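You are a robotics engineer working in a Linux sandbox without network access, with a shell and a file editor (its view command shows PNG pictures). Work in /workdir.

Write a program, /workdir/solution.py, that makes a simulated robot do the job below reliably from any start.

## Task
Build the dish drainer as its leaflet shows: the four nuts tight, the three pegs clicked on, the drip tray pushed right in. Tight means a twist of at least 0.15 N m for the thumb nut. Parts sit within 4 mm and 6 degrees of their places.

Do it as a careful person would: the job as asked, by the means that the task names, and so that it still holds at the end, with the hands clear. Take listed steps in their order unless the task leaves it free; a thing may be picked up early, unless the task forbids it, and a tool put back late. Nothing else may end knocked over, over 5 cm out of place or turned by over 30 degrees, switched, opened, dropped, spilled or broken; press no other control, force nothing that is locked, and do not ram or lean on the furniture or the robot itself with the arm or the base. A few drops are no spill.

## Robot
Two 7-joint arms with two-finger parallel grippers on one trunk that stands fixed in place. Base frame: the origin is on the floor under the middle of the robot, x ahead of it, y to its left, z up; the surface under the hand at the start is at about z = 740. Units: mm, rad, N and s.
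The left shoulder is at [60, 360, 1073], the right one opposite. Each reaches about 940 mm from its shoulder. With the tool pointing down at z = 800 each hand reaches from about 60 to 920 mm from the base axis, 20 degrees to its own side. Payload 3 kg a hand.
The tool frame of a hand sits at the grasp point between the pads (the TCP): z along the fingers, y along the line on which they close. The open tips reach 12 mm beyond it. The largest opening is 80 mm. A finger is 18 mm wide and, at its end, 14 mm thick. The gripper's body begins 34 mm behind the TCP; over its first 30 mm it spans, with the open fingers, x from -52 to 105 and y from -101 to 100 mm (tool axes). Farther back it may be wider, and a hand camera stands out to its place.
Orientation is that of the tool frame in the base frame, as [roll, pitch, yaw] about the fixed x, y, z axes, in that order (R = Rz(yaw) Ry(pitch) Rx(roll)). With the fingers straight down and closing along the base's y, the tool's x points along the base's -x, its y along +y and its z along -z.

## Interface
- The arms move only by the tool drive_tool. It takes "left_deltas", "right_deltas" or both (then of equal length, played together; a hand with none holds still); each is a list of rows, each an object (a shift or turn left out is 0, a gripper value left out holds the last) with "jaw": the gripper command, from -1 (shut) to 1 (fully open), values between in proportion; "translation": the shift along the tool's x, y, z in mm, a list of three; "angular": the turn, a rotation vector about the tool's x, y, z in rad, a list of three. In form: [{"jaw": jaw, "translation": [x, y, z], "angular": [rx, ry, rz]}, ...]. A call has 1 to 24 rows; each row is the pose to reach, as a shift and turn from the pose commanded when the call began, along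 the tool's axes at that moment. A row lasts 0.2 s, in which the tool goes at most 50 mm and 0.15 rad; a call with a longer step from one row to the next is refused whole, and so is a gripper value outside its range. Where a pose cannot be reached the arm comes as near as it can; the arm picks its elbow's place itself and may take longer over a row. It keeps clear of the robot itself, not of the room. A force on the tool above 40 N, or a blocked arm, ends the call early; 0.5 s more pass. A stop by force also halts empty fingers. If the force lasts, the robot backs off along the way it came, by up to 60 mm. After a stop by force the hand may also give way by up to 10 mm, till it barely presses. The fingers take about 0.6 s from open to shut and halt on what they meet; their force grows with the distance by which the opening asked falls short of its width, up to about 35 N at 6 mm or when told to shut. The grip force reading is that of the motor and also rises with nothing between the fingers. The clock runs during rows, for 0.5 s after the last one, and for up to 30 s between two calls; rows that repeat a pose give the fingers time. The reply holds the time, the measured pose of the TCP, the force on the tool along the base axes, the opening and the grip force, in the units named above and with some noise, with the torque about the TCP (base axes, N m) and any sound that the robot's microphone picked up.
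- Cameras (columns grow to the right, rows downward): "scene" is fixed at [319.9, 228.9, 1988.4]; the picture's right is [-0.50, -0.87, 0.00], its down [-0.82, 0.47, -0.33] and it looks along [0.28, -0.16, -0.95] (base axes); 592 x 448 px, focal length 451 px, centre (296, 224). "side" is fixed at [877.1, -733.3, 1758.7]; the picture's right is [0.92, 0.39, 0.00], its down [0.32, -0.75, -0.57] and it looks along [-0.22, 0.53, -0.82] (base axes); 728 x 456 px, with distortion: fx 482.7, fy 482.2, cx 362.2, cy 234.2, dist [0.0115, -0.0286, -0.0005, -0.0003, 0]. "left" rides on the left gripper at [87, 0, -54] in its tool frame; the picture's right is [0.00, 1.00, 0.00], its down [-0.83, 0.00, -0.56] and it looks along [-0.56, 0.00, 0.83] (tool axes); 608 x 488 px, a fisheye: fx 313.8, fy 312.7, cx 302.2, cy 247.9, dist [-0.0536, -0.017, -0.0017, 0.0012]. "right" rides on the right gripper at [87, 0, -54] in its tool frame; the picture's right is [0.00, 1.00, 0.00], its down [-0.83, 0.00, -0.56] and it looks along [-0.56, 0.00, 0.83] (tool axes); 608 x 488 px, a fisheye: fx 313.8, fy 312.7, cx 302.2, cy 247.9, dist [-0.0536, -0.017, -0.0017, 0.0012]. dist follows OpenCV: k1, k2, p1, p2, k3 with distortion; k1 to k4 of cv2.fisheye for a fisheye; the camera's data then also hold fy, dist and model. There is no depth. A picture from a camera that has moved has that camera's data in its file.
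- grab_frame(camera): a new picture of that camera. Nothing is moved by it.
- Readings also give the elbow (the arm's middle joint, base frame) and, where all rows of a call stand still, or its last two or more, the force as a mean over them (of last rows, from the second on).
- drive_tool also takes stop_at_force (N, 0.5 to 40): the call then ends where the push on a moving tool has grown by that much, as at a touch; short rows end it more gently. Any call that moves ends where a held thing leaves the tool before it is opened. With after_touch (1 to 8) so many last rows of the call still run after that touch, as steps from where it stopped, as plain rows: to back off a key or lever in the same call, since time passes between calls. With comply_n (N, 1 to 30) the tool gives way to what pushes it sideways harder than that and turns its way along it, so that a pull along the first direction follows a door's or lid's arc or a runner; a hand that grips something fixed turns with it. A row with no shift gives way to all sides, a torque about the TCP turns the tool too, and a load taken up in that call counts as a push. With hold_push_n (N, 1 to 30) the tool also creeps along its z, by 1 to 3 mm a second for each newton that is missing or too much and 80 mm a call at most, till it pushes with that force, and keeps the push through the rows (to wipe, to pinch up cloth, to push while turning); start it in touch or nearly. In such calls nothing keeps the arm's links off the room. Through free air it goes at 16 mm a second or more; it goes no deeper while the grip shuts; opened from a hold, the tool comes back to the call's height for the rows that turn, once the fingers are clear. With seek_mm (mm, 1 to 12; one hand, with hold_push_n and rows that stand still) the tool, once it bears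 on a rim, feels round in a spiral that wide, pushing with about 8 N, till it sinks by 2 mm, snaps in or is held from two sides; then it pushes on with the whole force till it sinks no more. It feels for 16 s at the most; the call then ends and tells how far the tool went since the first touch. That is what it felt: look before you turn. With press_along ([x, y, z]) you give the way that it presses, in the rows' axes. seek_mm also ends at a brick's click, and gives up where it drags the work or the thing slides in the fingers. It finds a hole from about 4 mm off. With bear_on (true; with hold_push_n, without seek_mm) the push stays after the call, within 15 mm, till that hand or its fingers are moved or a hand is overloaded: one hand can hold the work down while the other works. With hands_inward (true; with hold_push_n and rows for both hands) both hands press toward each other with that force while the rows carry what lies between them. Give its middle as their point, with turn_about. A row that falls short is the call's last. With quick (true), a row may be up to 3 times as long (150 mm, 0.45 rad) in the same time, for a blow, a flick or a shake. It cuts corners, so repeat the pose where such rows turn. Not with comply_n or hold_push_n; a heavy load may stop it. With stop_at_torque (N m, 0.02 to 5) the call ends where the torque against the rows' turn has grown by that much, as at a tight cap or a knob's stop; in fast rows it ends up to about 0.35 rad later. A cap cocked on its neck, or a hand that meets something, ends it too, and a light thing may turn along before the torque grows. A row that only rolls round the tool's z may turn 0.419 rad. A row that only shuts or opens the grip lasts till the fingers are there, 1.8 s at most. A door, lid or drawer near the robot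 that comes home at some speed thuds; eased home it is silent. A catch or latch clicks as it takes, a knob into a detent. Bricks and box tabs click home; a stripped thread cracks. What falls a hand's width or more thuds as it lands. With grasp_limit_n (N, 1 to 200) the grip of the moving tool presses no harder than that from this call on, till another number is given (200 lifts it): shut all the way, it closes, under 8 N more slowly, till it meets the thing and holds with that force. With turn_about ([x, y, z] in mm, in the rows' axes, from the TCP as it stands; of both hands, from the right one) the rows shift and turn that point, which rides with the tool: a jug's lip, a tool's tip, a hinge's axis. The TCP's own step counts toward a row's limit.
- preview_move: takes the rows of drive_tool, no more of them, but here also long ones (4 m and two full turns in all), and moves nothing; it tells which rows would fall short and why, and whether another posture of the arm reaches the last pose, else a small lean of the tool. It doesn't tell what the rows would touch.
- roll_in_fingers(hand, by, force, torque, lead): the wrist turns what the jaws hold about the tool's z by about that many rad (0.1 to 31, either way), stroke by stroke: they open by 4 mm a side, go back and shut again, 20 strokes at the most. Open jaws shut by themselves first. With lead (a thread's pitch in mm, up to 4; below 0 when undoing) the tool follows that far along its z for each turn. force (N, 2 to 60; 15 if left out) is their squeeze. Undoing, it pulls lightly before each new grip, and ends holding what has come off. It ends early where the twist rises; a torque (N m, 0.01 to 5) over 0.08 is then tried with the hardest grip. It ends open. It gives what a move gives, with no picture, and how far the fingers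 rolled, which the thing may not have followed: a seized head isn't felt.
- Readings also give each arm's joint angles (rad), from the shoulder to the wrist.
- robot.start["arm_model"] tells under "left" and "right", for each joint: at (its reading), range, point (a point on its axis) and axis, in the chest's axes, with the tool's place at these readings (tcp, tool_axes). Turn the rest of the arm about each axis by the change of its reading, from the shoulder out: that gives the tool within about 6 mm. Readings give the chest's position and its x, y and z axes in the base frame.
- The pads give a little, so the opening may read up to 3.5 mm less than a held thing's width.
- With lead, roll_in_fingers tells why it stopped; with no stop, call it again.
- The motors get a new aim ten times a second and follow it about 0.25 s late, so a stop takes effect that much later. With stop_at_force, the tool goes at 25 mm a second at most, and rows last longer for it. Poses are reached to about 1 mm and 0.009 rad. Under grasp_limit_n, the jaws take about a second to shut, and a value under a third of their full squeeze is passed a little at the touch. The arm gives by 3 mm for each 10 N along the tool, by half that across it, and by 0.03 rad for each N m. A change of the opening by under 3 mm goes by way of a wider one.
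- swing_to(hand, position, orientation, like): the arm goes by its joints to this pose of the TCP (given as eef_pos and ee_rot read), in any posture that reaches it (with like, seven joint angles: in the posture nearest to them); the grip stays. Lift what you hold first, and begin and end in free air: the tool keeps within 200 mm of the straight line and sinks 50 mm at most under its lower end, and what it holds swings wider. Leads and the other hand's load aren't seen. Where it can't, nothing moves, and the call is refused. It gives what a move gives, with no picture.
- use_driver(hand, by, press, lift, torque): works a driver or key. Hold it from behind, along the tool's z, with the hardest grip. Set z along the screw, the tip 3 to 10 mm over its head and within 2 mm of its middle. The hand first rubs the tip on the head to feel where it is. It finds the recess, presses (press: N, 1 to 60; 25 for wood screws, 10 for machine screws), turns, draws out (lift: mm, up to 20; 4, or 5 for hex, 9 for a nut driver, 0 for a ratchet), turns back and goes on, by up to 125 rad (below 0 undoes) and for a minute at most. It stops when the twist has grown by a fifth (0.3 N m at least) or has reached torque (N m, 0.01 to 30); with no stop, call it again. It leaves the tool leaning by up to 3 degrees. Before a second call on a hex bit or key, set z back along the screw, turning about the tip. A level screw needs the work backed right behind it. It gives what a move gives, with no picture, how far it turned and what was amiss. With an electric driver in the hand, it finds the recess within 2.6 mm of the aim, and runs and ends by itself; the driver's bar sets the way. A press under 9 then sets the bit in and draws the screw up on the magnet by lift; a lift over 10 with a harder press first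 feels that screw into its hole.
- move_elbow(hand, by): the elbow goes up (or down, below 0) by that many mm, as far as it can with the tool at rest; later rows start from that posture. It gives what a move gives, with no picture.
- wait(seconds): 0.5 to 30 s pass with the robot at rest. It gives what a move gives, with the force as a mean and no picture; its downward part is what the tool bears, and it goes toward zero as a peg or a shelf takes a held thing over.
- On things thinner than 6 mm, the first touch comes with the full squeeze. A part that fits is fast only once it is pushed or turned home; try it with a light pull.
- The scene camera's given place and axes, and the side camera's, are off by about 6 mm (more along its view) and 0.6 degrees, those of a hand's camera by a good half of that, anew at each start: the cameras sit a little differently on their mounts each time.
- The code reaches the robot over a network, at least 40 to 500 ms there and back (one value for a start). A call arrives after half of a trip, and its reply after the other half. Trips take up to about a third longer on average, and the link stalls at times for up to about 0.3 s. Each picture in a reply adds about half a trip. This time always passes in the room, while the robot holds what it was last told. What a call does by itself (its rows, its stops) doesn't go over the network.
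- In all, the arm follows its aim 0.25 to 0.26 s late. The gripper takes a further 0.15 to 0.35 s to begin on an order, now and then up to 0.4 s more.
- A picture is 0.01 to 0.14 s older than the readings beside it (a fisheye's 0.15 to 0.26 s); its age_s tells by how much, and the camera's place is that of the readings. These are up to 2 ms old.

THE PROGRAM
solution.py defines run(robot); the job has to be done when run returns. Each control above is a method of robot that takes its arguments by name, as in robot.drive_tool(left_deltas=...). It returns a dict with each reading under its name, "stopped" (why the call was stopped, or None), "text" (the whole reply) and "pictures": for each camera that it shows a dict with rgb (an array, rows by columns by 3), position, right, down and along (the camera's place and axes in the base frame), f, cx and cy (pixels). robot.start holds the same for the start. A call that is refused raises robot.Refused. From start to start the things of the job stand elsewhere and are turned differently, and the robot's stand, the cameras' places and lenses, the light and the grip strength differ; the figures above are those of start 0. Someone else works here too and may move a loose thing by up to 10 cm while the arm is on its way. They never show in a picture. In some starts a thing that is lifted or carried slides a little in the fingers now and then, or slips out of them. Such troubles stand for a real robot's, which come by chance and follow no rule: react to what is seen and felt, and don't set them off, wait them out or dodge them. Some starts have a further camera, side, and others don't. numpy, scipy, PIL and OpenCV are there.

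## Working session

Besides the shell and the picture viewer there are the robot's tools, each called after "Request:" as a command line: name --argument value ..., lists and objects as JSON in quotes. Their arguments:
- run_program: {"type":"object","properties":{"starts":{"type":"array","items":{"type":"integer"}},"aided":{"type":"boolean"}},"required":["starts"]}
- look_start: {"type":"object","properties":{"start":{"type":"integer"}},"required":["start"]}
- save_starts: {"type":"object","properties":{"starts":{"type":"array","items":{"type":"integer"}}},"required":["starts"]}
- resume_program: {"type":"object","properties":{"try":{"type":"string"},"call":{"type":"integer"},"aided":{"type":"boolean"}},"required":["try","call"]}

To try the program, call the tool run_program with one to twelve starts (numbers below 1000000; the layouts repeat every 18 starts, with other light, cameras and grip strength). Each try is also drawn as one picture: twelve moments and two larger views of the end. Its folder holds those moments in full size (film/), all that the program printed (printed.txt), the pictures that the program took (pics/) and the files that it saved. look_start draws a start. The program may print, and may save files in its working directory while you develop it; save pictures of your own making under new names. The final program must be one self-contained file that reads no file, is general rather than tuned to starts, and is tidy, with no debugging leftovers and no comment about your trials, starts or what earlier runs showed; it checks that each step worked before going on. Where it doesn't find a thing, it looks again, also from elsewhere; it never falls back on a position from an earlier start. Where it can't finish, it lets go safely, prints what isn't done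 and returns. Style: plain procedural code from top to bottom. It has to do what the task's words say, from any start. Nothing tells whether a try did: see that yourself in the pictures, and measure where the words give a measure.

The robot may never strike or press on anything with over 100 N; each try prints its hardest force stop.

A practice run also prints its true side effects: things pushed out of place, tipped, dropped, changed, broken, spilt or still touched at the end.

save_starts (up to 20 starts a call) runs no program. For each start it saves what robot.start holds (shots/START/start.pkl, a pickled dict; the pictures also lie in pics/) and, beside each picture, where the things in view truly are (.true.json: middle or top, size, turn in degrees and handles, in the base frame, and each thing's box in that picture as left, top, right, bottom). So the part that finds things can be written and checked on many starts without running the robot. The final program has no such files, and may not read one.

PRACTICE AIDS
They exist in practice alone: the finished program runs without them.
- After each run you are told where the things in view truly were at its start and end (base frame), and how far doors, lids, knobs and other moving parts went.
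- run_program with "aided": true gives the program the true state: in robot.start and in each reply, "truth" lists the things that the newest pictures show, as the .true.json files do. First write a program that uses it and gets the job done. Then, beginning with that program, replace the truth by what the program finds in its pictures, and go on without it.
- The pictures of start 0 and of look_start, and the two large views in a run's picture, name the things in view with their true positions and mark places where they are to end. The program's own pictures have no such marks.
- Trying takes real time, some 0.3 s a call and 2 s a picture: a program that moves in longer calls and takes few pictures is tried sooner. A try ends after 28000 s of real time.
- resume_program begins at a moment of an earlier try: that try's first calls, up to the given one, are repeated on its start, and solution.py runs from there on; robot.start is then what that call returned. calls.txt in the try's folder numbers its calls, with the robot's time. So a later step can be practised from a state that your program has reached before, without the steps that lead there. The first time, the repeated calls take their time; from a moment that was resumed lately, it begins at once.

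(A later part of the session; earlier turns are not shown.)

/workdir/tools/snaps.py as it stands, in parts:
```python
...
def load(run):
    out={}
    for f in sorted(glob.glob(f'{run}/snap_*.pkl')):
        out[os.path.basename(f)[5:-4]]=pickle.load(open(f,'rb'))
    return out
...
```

```bash
cd /workdir; cut -c1-260 runs/019_start12/printed.txt | head -70; cut -c1-260 runs/016_start12/printed.txt | head -40
```

```text
['frame', 'tray', 'basket', 'cup', 'post', 'post', 'post', 'post', 'nut', 'nut', 'nut', 'nut', 'peg', 'peg', 'peg']
turn 628.8 [477.6, -179.2, 941.5] [3.136, -0.003, 1.749] F [-0.3 -0.2  3.1] [-0.02, -0.03, 0.02] w 25.6 11.8  
   total 5.117 [0.126, -0.073, 0.286, 2.531, 0.037, 0.675, 1.775] 12.811901569366455
      [([478.0, -179.0, 935.0], -158.0, 0)]
back 634.7 [477.1, -179.4, 941.2] [-3.14, -0.007, 0.593] F [-0.09 -0.12 -0.23] [0.07, 0.01, 0.03] w 25.6 9.8  
turn 635.9 [477.1, -179.3, 941.2] [3.142, -0.005, 0.044] F [-0.4 -0.7  0. ] [0.01, -0.05, 0.02] w 25.2 9.5 stopped in row 3 (right hand): the torque grew by the amount 
   total 5.674 [0.318, -0.072, 0.093, 2.532, 0.007, 0.675, -2.78] 25.823431491851807
      [([478.0, -179.0, 935.0], -179.0, 0)]
hard 637.4 [477.1, -179.4, 941.2] [3.142, -0.005, 0.045] F [ 0.06 -0.26  0.01] [0.02, 0.01, 0.01] w 24.8 28.5  
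tighten 638.9 [477.1, -179.3, 941.2] [3.141, -0.005, -0.007] F [ 0.23 -0.03 -0.04] [-0.01, 0.02, 0.05] w 24.8 28.1  
['left_mean force', 'right_mean force']
tighten 640.4 [477.1, -179.3, 941.2] [-3.141, -0.005, -0.051] F [0.22 0.35 0.13] [-0.04, 0.0, 0.1] w 24.8 28.2  
['left_mean force', 'right_mean force']
tighten 641.8 [477.1, -179.3, 941.2] [-3.141, -0.005, -0.103] F [ 0.29 -0.09 -0.36] [0.0, 0.02, 0.14] w 24.8 27.9  
['left_mean force', 'right_mean force']
tighten 643.4 [477.1, -179.2, 941.2] [-3.141, -0.005, -0.157] F [-0.09 -0.15 -0.19] [-0.03, 0.01, 0.07] w 24.8 27.7  
['left_mean force', 'right_mean force']
tighten 644.9 [477.1, -179.2, 941.2] [3.142, -0.005, -0.201] F [-0.12  0.28  0.  ] [0.03, 0.0, 0.14] w 24.8 28.6  
['left_mean force', 'right_mean force']
tighten 646.3 [477.1, -179.2, 941.1] [3.141, -0.005, -0.253] F [-0.13 -0.07 -0.05] [-0.01, 0.0, 0.19] w 24.8 28.2  
['left_mean force', 'right_mean force']
tighten 647.8 [477.1, -179.2, 941.1] [-3.142, -0.005, -0.297] F [ 0.21 -0.17  0.35] [0.02, 0.05, 0.2] w 24.8 28.1  
['left_mean force', 'right_mean force']
tighten 649.2 [477.2, -179.1, 941.2] [-3.141, -0.003, -0.351] F [0.44 0.02 0.11] [-0.11, -0.04, 0.2] w 24.8 27.8  
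['left_mean force', 'right_mean force']
tighten 650.7 [477.2, -179.1, 941.2] [3.141, -0.004, -0.401] F [ 0.21 -0.36  0.26] [0.09, 0.01, 0.2] w 24.8 27.4  
['left_mean force', 'right_mean force']
tighten 652.2 [477.1, -179.1, 941.2] [-3.142, -0.004, -0.449] F [ 0.23 -0.75  0.12] [-0.01, -0.03, 0.22] w 24.8 27.7  
['left_mean force', 'right_mean force']
tighten 653.6 [477.1, -179.0, 941.2] [-3.142, -0.004, -0.497] F [-0.07 -0.54 -0.14] [-0.05, -0.04, 0.23] w 24.9 28.9  
['left_mean force', 'right_mean force']
tighten 655.1 [477.1, -178.8, 941.0] [3.142, -0.003, -0.546] F [0.66 2.69 0.28] [0.0, -0.01, 0.33] w 25.1 28.7  
['left_mean force', 'right_mean force']
      [([478.0, -179.0, 935.0], 155.0, 0)]
      [([478.0, -179.0, 935.0], 155.0, 0)]
   travel right [ 428.98 -358.74  865.14] elbow [ 127.91 -361.61 1392.57] [128.3, -358.2, 1392.4] 
   travel right [ 425.   -363.04  864.89] elbow [ 113.46 -360.55 1395.3 ] [111.7, -357.1, 1392.6] 
peg [ 424.75 -353.58  748.  ] yaw 0.00 tilt [0. 0.] 0.7925733986296397
   travel right [ 424.75 -353.58  842.  ] elbow [ 141.89 -358.46 1389.27] [138.4, -362.1, 1388.3] 
shut 684.6 [425.2, -353.3, 792.0] [3.14, -0.002, 3.141] F [-0.15  0.12  0.18] [-0.04, 0.0, 0.0] w 12.2 29.5  
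held [ 0.5   0.15 -1.95] yaw 1.70 tilt [ 0.76 -0.44] 1.0
   travel right [ 457.55   34.49 1010.7 ] elbow [ 140.76 -279.83 1379.24] [152.4, -294.2, 1376.7] 
touch 704.5 [457.7, 34.3, 979.8] [3.14, 0.0, 3.138] F [ 0.2 -1.  -2.7] [-0.01, -0.02, 0.0] w 12.2 29.1 stopped in row 10 (right hand): the force on the tool change 
[ 0.15 -0.12 -5.9 ] yaw -0.21 tilt [-0.   -0.09]
press 706.0 [457.8, 34.4, 979.6] [3.14, 0.0, 3.138] F [-0.15 -0.31  1.45] [-0.01, 0.01, 0.01] w 12.2 29.5  
[ 0.25 -0.02 -6.1 ] yaw -0.21 tilt [-0.   -0.09]
press 707.3 [457.5, 34.5, 977.7] [3.14, 0.0, 3.138] F [-0.07  0.02  1.62] [-0.02, -0.03, -0.03] w 12.2 29.3  
[-0.05  0.08 -8.  ] yaw -0.21 tilt [-0.   -0.09]
press 708.5 [457.6, 34.7, 976.0] [3.14, 0.0, 3.138] F [-0.09 -0.24  1.42] [-0.01, -0.01, -0.02] w 12.2 28.9  
[ 0.05  0.28 -9.7 ] yaw -0.21 tilt [-0.   -0.09]
press 709.8 [458.0, 34.6, 975.2] [3.14, 0.0, 3.138] F [-0.52 -0.24  2.94] [-0.02, 0.04, 0.04] w 12.2 28.4  
[  0.45   0.18 -10.5 ] yaw -0.21 tilt [-0.   -0.09]
press 711.1 [458.0, 34.6, 974.7] [3.14, 0.0, 3.138] F [-0.2  -0.11  3.3 ] [0.0, 0.0, 0.01] w 12.2 28.8  
[  0.45   0.18 -11.  ] yaw -0.21 tilt [-0.   -0.09]
press 712.4 [458.2, 34.9, 974.3] [-3.14, 0.0, 3.138] F [-0.83 -2.63  4.98] [-0.09, 0.04, 0.02] w 12.2 28.9  
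[  0.65   0.34 -11.4 ] yaw -0.21 tilt [0.   0.09]
press 713.6 [457.7, 34.6, 973.6] [3.142, 0.002, 3.138] F [-0.5  -1.23  6.64] [-0.09, 0.0, 0.03] w 12.2 29.2  
[  0.24   0.09 -12.1 ] yaw -0.21 tilt [-0.11  0.02]
press 714.9 [458.0, 34.6, 973.4] [3.14, 0.002, 3.138] F [-0.67 -1.1   6.59] [-0.05, 0.05, 0.0] w 12.2 28.5  
[  0.54   0.18 -12.3 ] yaw -0.21 tilt [-0.11 -0.09]
press 716.2 [458.3, 34.7, 971.7] [3.14, 0.002, 3.14] F [-1.15 -1.34  5.92] [-0.03, 0.06, -0.03] w 12.2 28.6  
[  0.84   0.28 -14.  ] yaw -0.09 tilt [-0.11 -0.09]
press 717.5 [458.2, 34.4, 970.3] [3.137, 0.002, 3.14] F [-0.86  0.53  5.51] [0.05, 0.04, -0.01] w 12.2 29.1  ['heard: snap']
[  0.74   0.11 -15.4 ] yaw -0.09 tilt [-0.12 -0.26]
press 718.7 [457.6, 34.8, 969.2] [3.14, 0.004, 3.14] F [-0.57 -1.4   6.31] [-0.04, 0.04, -0.01] w 12.2 29.1  
[  0.23   0.38 -16.5 ] yaw -0.09 tilt [-0.23 -0.09]
press 720.0 [458.0, 34.9, 969.1] [3.14, 0.002, 3.14] F [-1.36 -1.5   8.68] [-0.1, 0.12, 0.02] w 12.2 29.2  
[  0.54   0.48 -16.6 ] yaw -0.09 tilt [-0.11 -0.09]
      [([478.0, -179.0, 935.0], 155.0, 0), ([458.0, 35.0, 956.0], -164.0, 0)]
   T upper basket [555.0, -40.0, 916.0] -90.0 0 [890.0, 943.0]
['frame', 'tray', 'basket', 'cup', 'post', 'post', 'post', 'post', 'nut', 'nut', 'nut', 'nut', 'peg', 'peg', 'peg']
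   travel left [546.21 321.63 815.08] elbow [ 235.25  345.71 1348.34] [236.4, 316.9, 1346.3] 
shut 478.2 [552.4, 320.3, 770.7] [3.011, 0.002, 1.539] F [ 0.57 -0.02  0.06] [-0.3, 0.13, -0.01] w 2.8 29.3  
   travel left [479.45 -64.75 983.09] elbow [ 159.    254.09 1365.75] [156.4, 254.3, 1366.2] 
held [ 1.38  0.67 22.69] yaw 0.40 tilt [-0.06  0.01] 0.9476459215267585
[-0.22 -0.63 21.79] yaw 0.40 tilt [-0.06  0.01]
held [-0.05 -0.74 21.69] yaw 0.39 tilt [-0.05  0.01] 0.9262867475019407
[ 0.05  0.46 22.89] yaw 0.39 tilt [-0.05  0.01]
   T upper basket [555.0, -40.0, 940.0] -90.0 0 [913.0, 967.0]
down 15 508.3 [478.7, -66.1, 929.3] [3.009, -0.003, 1.567] F [-0.01  0.18 -4.8 ] [-0.13, 0.39, 0.04] w 3.0 28.9  
[ 0.78 -0.36 15.25] yaw -0.12 tilt [0.   0.13]
down 10 510.3 [478.6, -66.4, 923.5] [3.009, -0.003, 1.567] F [ 0.   -0.08 -4.81] [-0.13, 0.42, 0.01] w 3.0 28.9  
[ 1.08 -0.46  9.45] yaw -0.12 tilt [0.   0.13]
down 5 512.4 [477.9, -66.6, 918.6] [3.009, -0.003, 1.567] F [ 0.17  0.19 -4.89] [-0.16, 0.39, -0.02] w 3.0 29.0  
[ 1.28 -1.16  4.55] yaw -0.12 tilt [0.   0.13]
down 0 514.5 [478.4, -66.0, 913.9] [3.009, -0.003, 1.567] F [ 0.27 -0.14 -5.29] [-0.1, 0.39, 0.01] w 3.0 29.1  
[ 0.68 -0.65 -0.15] yaw -0.12 tilt [0.   0.13]
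down -4 516.1 [478.3, -66.6, 913.0] [3.007, -0.002, 1.567] F [ 0.8  0.6 -2.6] [-0.26, 0.34, 0.01] w 2.9 28.7 stopped in row 5 (left hand): the force on the tool changed  
[ 1.3  -0.71 -0.91] yaw -0.12 tilt [-0.05  0.01]
   T upper basket [554.0, -41.0, 917.0] -90.0 0 [890.0, 943.0]
   T upper basket [554.0, -40.0, 916.0] -90.0 0 [890.0, 943.0]
   travel left [ 520.28  -39.23 1057.11] elbow [ 167.27  266.93 1367.2 ] [162.3, 260.2, 1366.8] 
placed [ 1.07 -0.03 -0.98] yaw -0.13 tilt [ 0.01 -0.06] 0.8776078301845204
   travel left [ 420.  400. 1000.] elbow [ -12.49  351.62 1391.38] [-19.2, 440.9, 1379.4] 
   travel right [ 400.25 -461.02  826.9 ] elbow [ 157.28 -390.13 1383.45] [152.9, -391.4, 1382.9] 
   travel right [ 391.   -447.8   828.35] elbow [ 140.53 -381.45 1388.92] [143.4, -380.0, 1389.1] 
nut [ 391.29 -451.2   748.  ] yaw 0.00 tilt [0. 0.] 0.6795531698286662
   travel right [ 391.29 -451.2   821.5 ] elbow [ 149.29 -384.62 1386.32] [150.5, -383.5, 1384.9] 
shut 547.0 [391.4, -451.0, 762.1] [-3.141, -0.002, 3.14] F [-0.03 -0.2  -0.01] [0.0, -0.02, 0.04] w 25.1 29.1  
   travel right [ 478.41 -179.45  975.5 ] elbow [  96.78 -344.17 1397.25] [85.1, -324.8, 1395.6] 
touch 564.9 [477.9, -179.2, 945.9] [-3.139, -0.002, 3.14] F [ 0.   0.2 -0.5] [-0.02, 0.02, 0.01] w 25.1 29.1 stopped in row 8 (right hand): the force on the tool changed 
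[-0.53  0.22 -4.6 ] yaw -0.09 tilt [0.11 0.15]
```

```bash
cd /workdir; grep -h "^shut\|^lift" runs/009_start1[24]/printed.txt runs/011_start12/printed.txt runs/013_start12/printed.txt runs/014_start12/printed.txt | cut -c1-200; cut -c1-420 runs/017_start12/printed.txt | tail -8; python3 - <<'E'
import pickle
s=pickle.load(open('shots/0/start.pkl','rb'))
print(s.keys())
for h in ('left','right'): print(h, s['arm_model'][h]['range'], s['arm_model'][h]['axis'][6], s['arm_model'][h]['tool_axes'])
E
```

```text
shut 9.6 [507.0, 10.0, 799.1] [-3.002, 0.002, 2.759] F [-0.27 -0.69  0.07] [0.01, 0.01, 0.02] w 5.2 29.2  
lift 11.8 [507.7, 10.2, 816.3] [-3.002, 0.0, 2.756] F [-0.23  0.07 -8.69] [0.59, -0.22, -0.02] w 4.5 29.0  
lift 15.0 [507.0, 10.8, 851.2] [-3.006, -0.002, 2.756] F [ 0.29  0.17 -8.95] [0.68, -0.16, -0.02] w 7.0 28.9  
shut 31.8 [508.0, 10.1, 795.9] [-3.009, 0.0, 2.757] F [0.34 0.98 0.15] [0.11, -0.04, 0.02] w 3.0 29.1  
lift 34.3 [507.6, 11.0, 811.1] [-3.004, 0.002, 2.758] F [-0.28 -0.3  -8.22] [0.56, -0.06, 0.0] w 4.1 28.5  
lift 37.4 [507.7, 9.9, 846.1] [-3.0, -0.001, 2.758] F [-0.14  0.03 -9.38] [0.69, -0.21, 0.02] w 7.8 28.6  
shut 56.1 [508.2, 11.1, 795.6] [-2.88, 0.002, 2.758] F [0.87 1.49 0.08] [0.46, -0.19, 0.06] w 5.2 28.9  
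lift 58.4 [506.8, 9.9, 810.8] [-2.85, -0.002, 2.756] F [-0.49 -0.1  -8.76] [0.57, -0.22, -0.03] w 7.0 29.3  
lift 61.5 [507.4, 9.5, 845.3] [-2.848, 0.0, 2.758] F [-0.3   0.4  -9.28] [0.71, -0.21, 0.0] w 8.8 29.0  
shut 78.4 [514.1, 7.0, 796.2] [-2.946, -0.003, 2.756] F [0.54 1.98 0.14] [0.56, -0.12, 0.0] w 3.8 29.2  
lift 80.7 [514.4, 6.1, 811.1] [-2.92, 0.002, 2.754] F [-0.09  0.02 -8.71] [0.61, -0.13, -0.01] w 5.9 28.6  
lift 83.8 [514.4, 6.8, 845.3] [-2.916, 0.0, 2.754] F [ 0.11 -0.1  -9.56] [0.65, -0.27, 0.01] w 7.8 29.0  
shut 101.4 [516.6, 6.3, 801.3] [-2.927, 0.002, 2.759] F [-0.14 -0.21  0.29] [0.03, 0.03, 0.13] w 6.0 28.8  
lift 103.7 [516.5, 6.5, 816.6] [-2.931, -0.002, 2.754] F [-0.22 -0.49 -8.06] [0.41, -0.31, 0.02] w 6.9 29.1  
lift 106.8 [515.8, 6.9, 852.7] [-2.927, -0.002, 2.754] F [-0.1   0.9  -7.32] [0.42, -0.17, 0.01] w 9.0 28.7  
shut 123.3 [509.5, 7.2, 791.7] [-2.953, -0.003, 2.761] F [0.58 0.45 0.1 ] [0.5, -0.14, 0.04] w 3.9 29.2  
lift 125.6 [508.4, 8.2, 807.1] [-2.915, 0.002, 2.756] F [ 0.2   0.13 -8.49] [0.62, -0.11, 0.03] w 5.9 29.4  
lift 128.7 [510.0, 6.3, 842.2] [-2.93, 0.004, 2.756] F [-0.01 -0.16 -8.97] [0.67, -0.21, 0.03] w 8.5 29.0  
shut 146.3 [517.7, 2.5, 791.5] [-2.943, 0.002, 2.756] F [0.16 1.28 0.05] [0.46, -0.25, 0.0] w 4.0 29.1  
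lift 148.5 [517.7, 1.3, 806.0] [-2.93, 0.0, 2.756] F [-0.34  0.17 -8.86] [0.48, -0.3, -0.08] w 5.5 29.7  
lift 151.7 [518.0, 1.7, 840.9] [-2.934, 0.0, 2.756] F [ 0.13  0.15 -9.07] [0.62, -0.25, 0.0] w 8.4 28.3  
shut 170.8 [509.0, 7.5, 800.0] [-3.127, 0.002, 2.761] F [-0.1   0.11  0.07] [-0.57, 0.2, -0.1] w 6.5 29.2  
lift 173.1 [509.6, 7.2, 813.8] [3.126, 0.0, 2.754] F [-0.87 -1.96 -6.11] [-0.01, -0.01, -0.08] w 5.6 29.3  
lift 176.2 [509.8, 8.3, 852.9] [3.136, -0.002, 2.763] F [ 0.05  0.11 -9.41] [0.61, -0.18, -0.01] w 5.9 28.8  
shut 11.2 [437.8, -25.4, 797.8] [-3.009, -0.005, -3.096] F [ 0.51 -0.17 -0.05] [0.1, 0.39, -0.3] w 3.1 32.7  
lift 13.7 [437.6, -27.3, 818.6] [-2.998, 0.005, -3.08] F [ 0.41  0.03 -8.97] [0.75, 0.08, -0.01] w 5.1 32.4  
lift 17.6 [439.1, -26.6, 850.8] [-2.997, 0.0, -3.089] F [ 0.04 -0.15 -9.24] [0.73, 0.15, -0.03] w 5.2 33.0  
shut 38.0 [438.1, -28.7, 795.6] [-3.009, -0.003, -3.091] F [-0.12 -0.39  0.35] [-0.05, 0.28, -0.16] w 2.9 32.6  
lift 40.2 [437.7, -27.9, 811.3] [-3.009, 0.002, -3.093] F [-0.22 -0.18 -8.65] [0.57, 0.16, 0.01] w 4.4 32.9  
lift 43.4 [438.0, -28.1, 846.3] [-3.007, -0.002, -3.091] F [-0.12 -0.21 -9.39] [0.72, 0.1, 0.01] w 5.8 32.7  
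shut 61.5 [438.1, -27.6, 796.0] [-2.882, -0.001, -3.091] F [-0.28  1.36  0.25] [0.56, -0.04, 0.01] w 5.4 33.3  
lift 64.6 [437.2, -29.4, 812.2] [-2.845, -0.005, -3.091] F [ 0.04  0.2  -9.22] [0.71, 0.08, 0.02] w 6.8 32.8  
lift 67.7 [439.6, -27.8, 846.2] [-2.859, 0.003, -3.089] F [-0.09  0.09 -9.46] [0.75, 0.08, -0.02] w 6.8 33.3  
shut 85.6 [446.2, -28.0, 795.4] [-2.948, 0.005, -3.089] F [1.28 0.11 0.21] [0.56, 0.03, 0.01] w 3.6 33.6  
lift 87.9 [446.5, -27.4, 812.1] [-2.92, -0.004, -3.093] F [-0.26 -0.39 -9.36] [0.75, 0.01, -0.02] w 5.9 33.4  
lift 91.7 [447.1, -27.5, 845.7] [-2.912, 0.0, -3.093] F [-0.11 -0.16 -9.35] [0.7, 0.0, -0.02] w 6.4 32.7  
shut 111.2 [448.8, -27.0, 801.1] [-2.934, -0.005, -3.091] F [-0.06 -0.34  0.01] [-0.19, 0.13, -0.03] w 5.5 33.1  
lift 113.5 [448.6, -26.8, 812.3] [-2.95, -0.003, -3.091] F [-0.22  0.51 -7.99] [0.56, -0.15, 0.07] w 6.4 32.8  
lift 116.7 [447.1, -26.1, 853.6] [-2.913, 0.0, -3.086] F [-0.13  0.25 -8.29] [0.52, 0.03, -0.02] w 9.5 33.3  
shut 137.2 [437.9, -29.7, 792.3] [-2.95, 0.0, -3.087] F [-0.09 -0.97  0.47] [0.61, -0.27, 0.04] w 4.0 33.2  
lift 139.4 [438.5, -31.2, 806.7] [-2.915, 0.0, -3.089] F [ 0.14  0.21 -8.99] [0.7, 0.15, 0.01] w 5.9 33.1  
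lift 143.3 [438.3, -30.5, 842.1] [-2.932, 0.001, -3.089] F [ 0.06  0.07 -9.3 ] [0.73, 0.1, -0.01] w 6.5 33.4  
shut 161.1 [447.6, -30.1, 791.4] [-2.948, 0.0, -3.089] F [-0.48  1.76  0.19] [0.59, 0.18, -0.02] w 3.7 32.9  
lift 164.1 [448.6, -33.9, 807.4] [-2.914, 0.0, -3.089] F [-0.15 -0.1  -9.11] [0.64, 0.11, -0.01] w 5.9 33.0  
lift 167.3 [445.6, -31.1, 842.7] [-2.936, 0.0, -3.089] F [-0.24  0.17 -9.25] [0.72, 0.0, 0.0] w 6.6 32.8  
shut 187.4 [439.3, -27.8, 800.2] [-3.121, -0.002, -3.086] F [-0.46 -0.52  0.16] [-0.72, 0.21, -0.14] w 6.1 33.1  
lift 189.7 [440.5, -27.9, 814.1] [3.121, 0.0, -3.096] F [-0.86 -2.1  -5.48] [-0.01, -0.02, -0.11] w 5.7 33.4  
lift 192.9 [440.1, -25.9, 851.8] [3.14, 0.002, -3.084] F [-0.02 -0.06 -9.18] [0.69, 0.09, 0.05] w 5.2 33.0  
shut 73.4 [394.0, 467.5, 764.5] [-3.14, 0.003, 3.108] F [0.26 0.08 0.52] [-0.01, 0.2, -0.05] w 2.8 29.0  
lift 76.5 [394.2, 467.0, 803.2] [3.141, 0.003, 3.11] F [ 0.2   0.1  -1.51] [0.19, 0.01, 0.02] w 2.8 29.5  
shut 112.8 [298.5, -39.3, 755.7] [3.14, 0.344, 3.14] F [-0.18  0.22  0.72] [0.0, 0.19, 0.0] w 49.7 28.5  
shut 162.1 [524.3, -348.3, 829.4] [3.14, 0.0, -2.009] F [ 0.09 -0.03  0.18] [0.03, 0.05, 0.01] w 55.8 29.0  
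lift 164.8 [522.4, -349.6, 859.0] [3.14, 0.0, -2.009] F [-0.06  0.06 -0.6 ] [-0.02, -0.05, 0.0] w 55.8 29.3  
shut 211.6 [641.0, -340.3, 886.1] [3.14, 0.0, 3.136] F [0.01 0.13 0.02] [0.02, 0.02, 0.0] w 11.6 28.7  
lift 214.5 [640.7, -339.4, 935.3] [3.14, 0.0, 3.136] F [-0.09  0.15 -0.53] [-0.02, -0.03, -0.03] w 11.6 29.2  
102.48362302780151 [0.059, -0.077, 0.354, 2.522, 0.019, 0.696, 1.806] {'stopped': None, 'time_s': 627.8, 'fingers rolled': 17.104, 'strokes': 6, 'pictures': {}}
[{'name': 'thumb nut', 'centre': [478.0, -179.0, 939.0], 'size': [26.0, 26.0, 19.0], 'yaw': -77.0, 'tilt': 0, 'foot_top_z': [929.0, 948.0]}]
roll 692.1 [478.0, -179.5, 940.3] [-3.13, 0.014, 1.906] F [-0.07  0.01 -0.17] [0.0, -0.03, -0.01] w 39.2 0.1  ['fingers rolled: 15.533', 'strokes: 6']
110.8562638759613 [0.133, -0.065, 0.279, 2.517, 0.007, 0.698, 1.642] {'stopped': None, 'time_s': 692.1, 'fingers rolled': 15.533, 'strokes': 6, 'pictures': {}}
[{'name': 'thumb nut', 'centre': [478.0, -179.0, 936.0], 'size': [26.0, 26.0, 19.0], 'yaw': 113.0, 'tilt': 0, 'foot_top_z': [927.0, 946.0]}]
roll 737.4 [478.4, -179.0, 939.4] [-3.128, -0.005, -2.899] F [0.17 0.02 0.08] [-0.01, 0.01, -0.01] w 40.0 0.1 the twist at the wrist rose to the torque asked for ['fingers rolled: 5.445', 'strokes: 5']
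77.04043793678284 [0.194, -0.061, 0.218, 2.52, 0.0, 0.688, 0.169] {'stopped': 'the twist at the wrist rose to the torque asked for', 'time_s': 737.4, 'fingers rolled': 5.445, 'strokes': 5, 'pictures': {}}
[{'name': 'thumb nut', 'centre': [478.0, -179.0, 935.0], 'size': [26.0, 26.0, 19.0], 'yaw': 165.0, 'tilt': 0, 'foot_top_z': [926.0, 945.0]}]
dict_keys(['stopped', 'text', 'time_s', 'left_eef_pos', 'left_ee_rot', 'left_wrist_force', 'left_moment', 'left_gripper_width', 'left_finger_force', 'left_joint angles', 'left_elbow', 'right_eef_pos', 'right_ee_rot', 'right_wrist_force', 'right_moment', 'right_gripper_width', 'right_finger_force', 'right_joint angles', 'right_elbow', 'chest position', 'chest axes', 'pictures', 'arm_model'])
left [[-2.86234, 2.86234], [-1.72788, 1.72788], [-2.86234, 2.86234], [0.10472, 3.03687], [-2.86234, 2.86234], [-0.57596, 3.12414], [-3.64774, 2.07694]] [0.0001, 0.0, 1.0] [[-1.0, -0.0004, 0.0001], [-0.0004, 1.0, 0.0], [-0.0001, 0.0, -1.0]]
right [[-2.86234, 2.86234], [-1.72788, 1.72788], [-2.86234, 2.86234], [0.10472, 3.03687], [-2.86234, 2.86234], [-0.57596, 3.12414], [-3.64774, 2.07694]] [0.0001, 0.0, -1.0] [[-1.0, -0.0004, -0.0001], [-0.0004, 1.0, 0.0], [0.0001, 0.0, -1.0]]
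```

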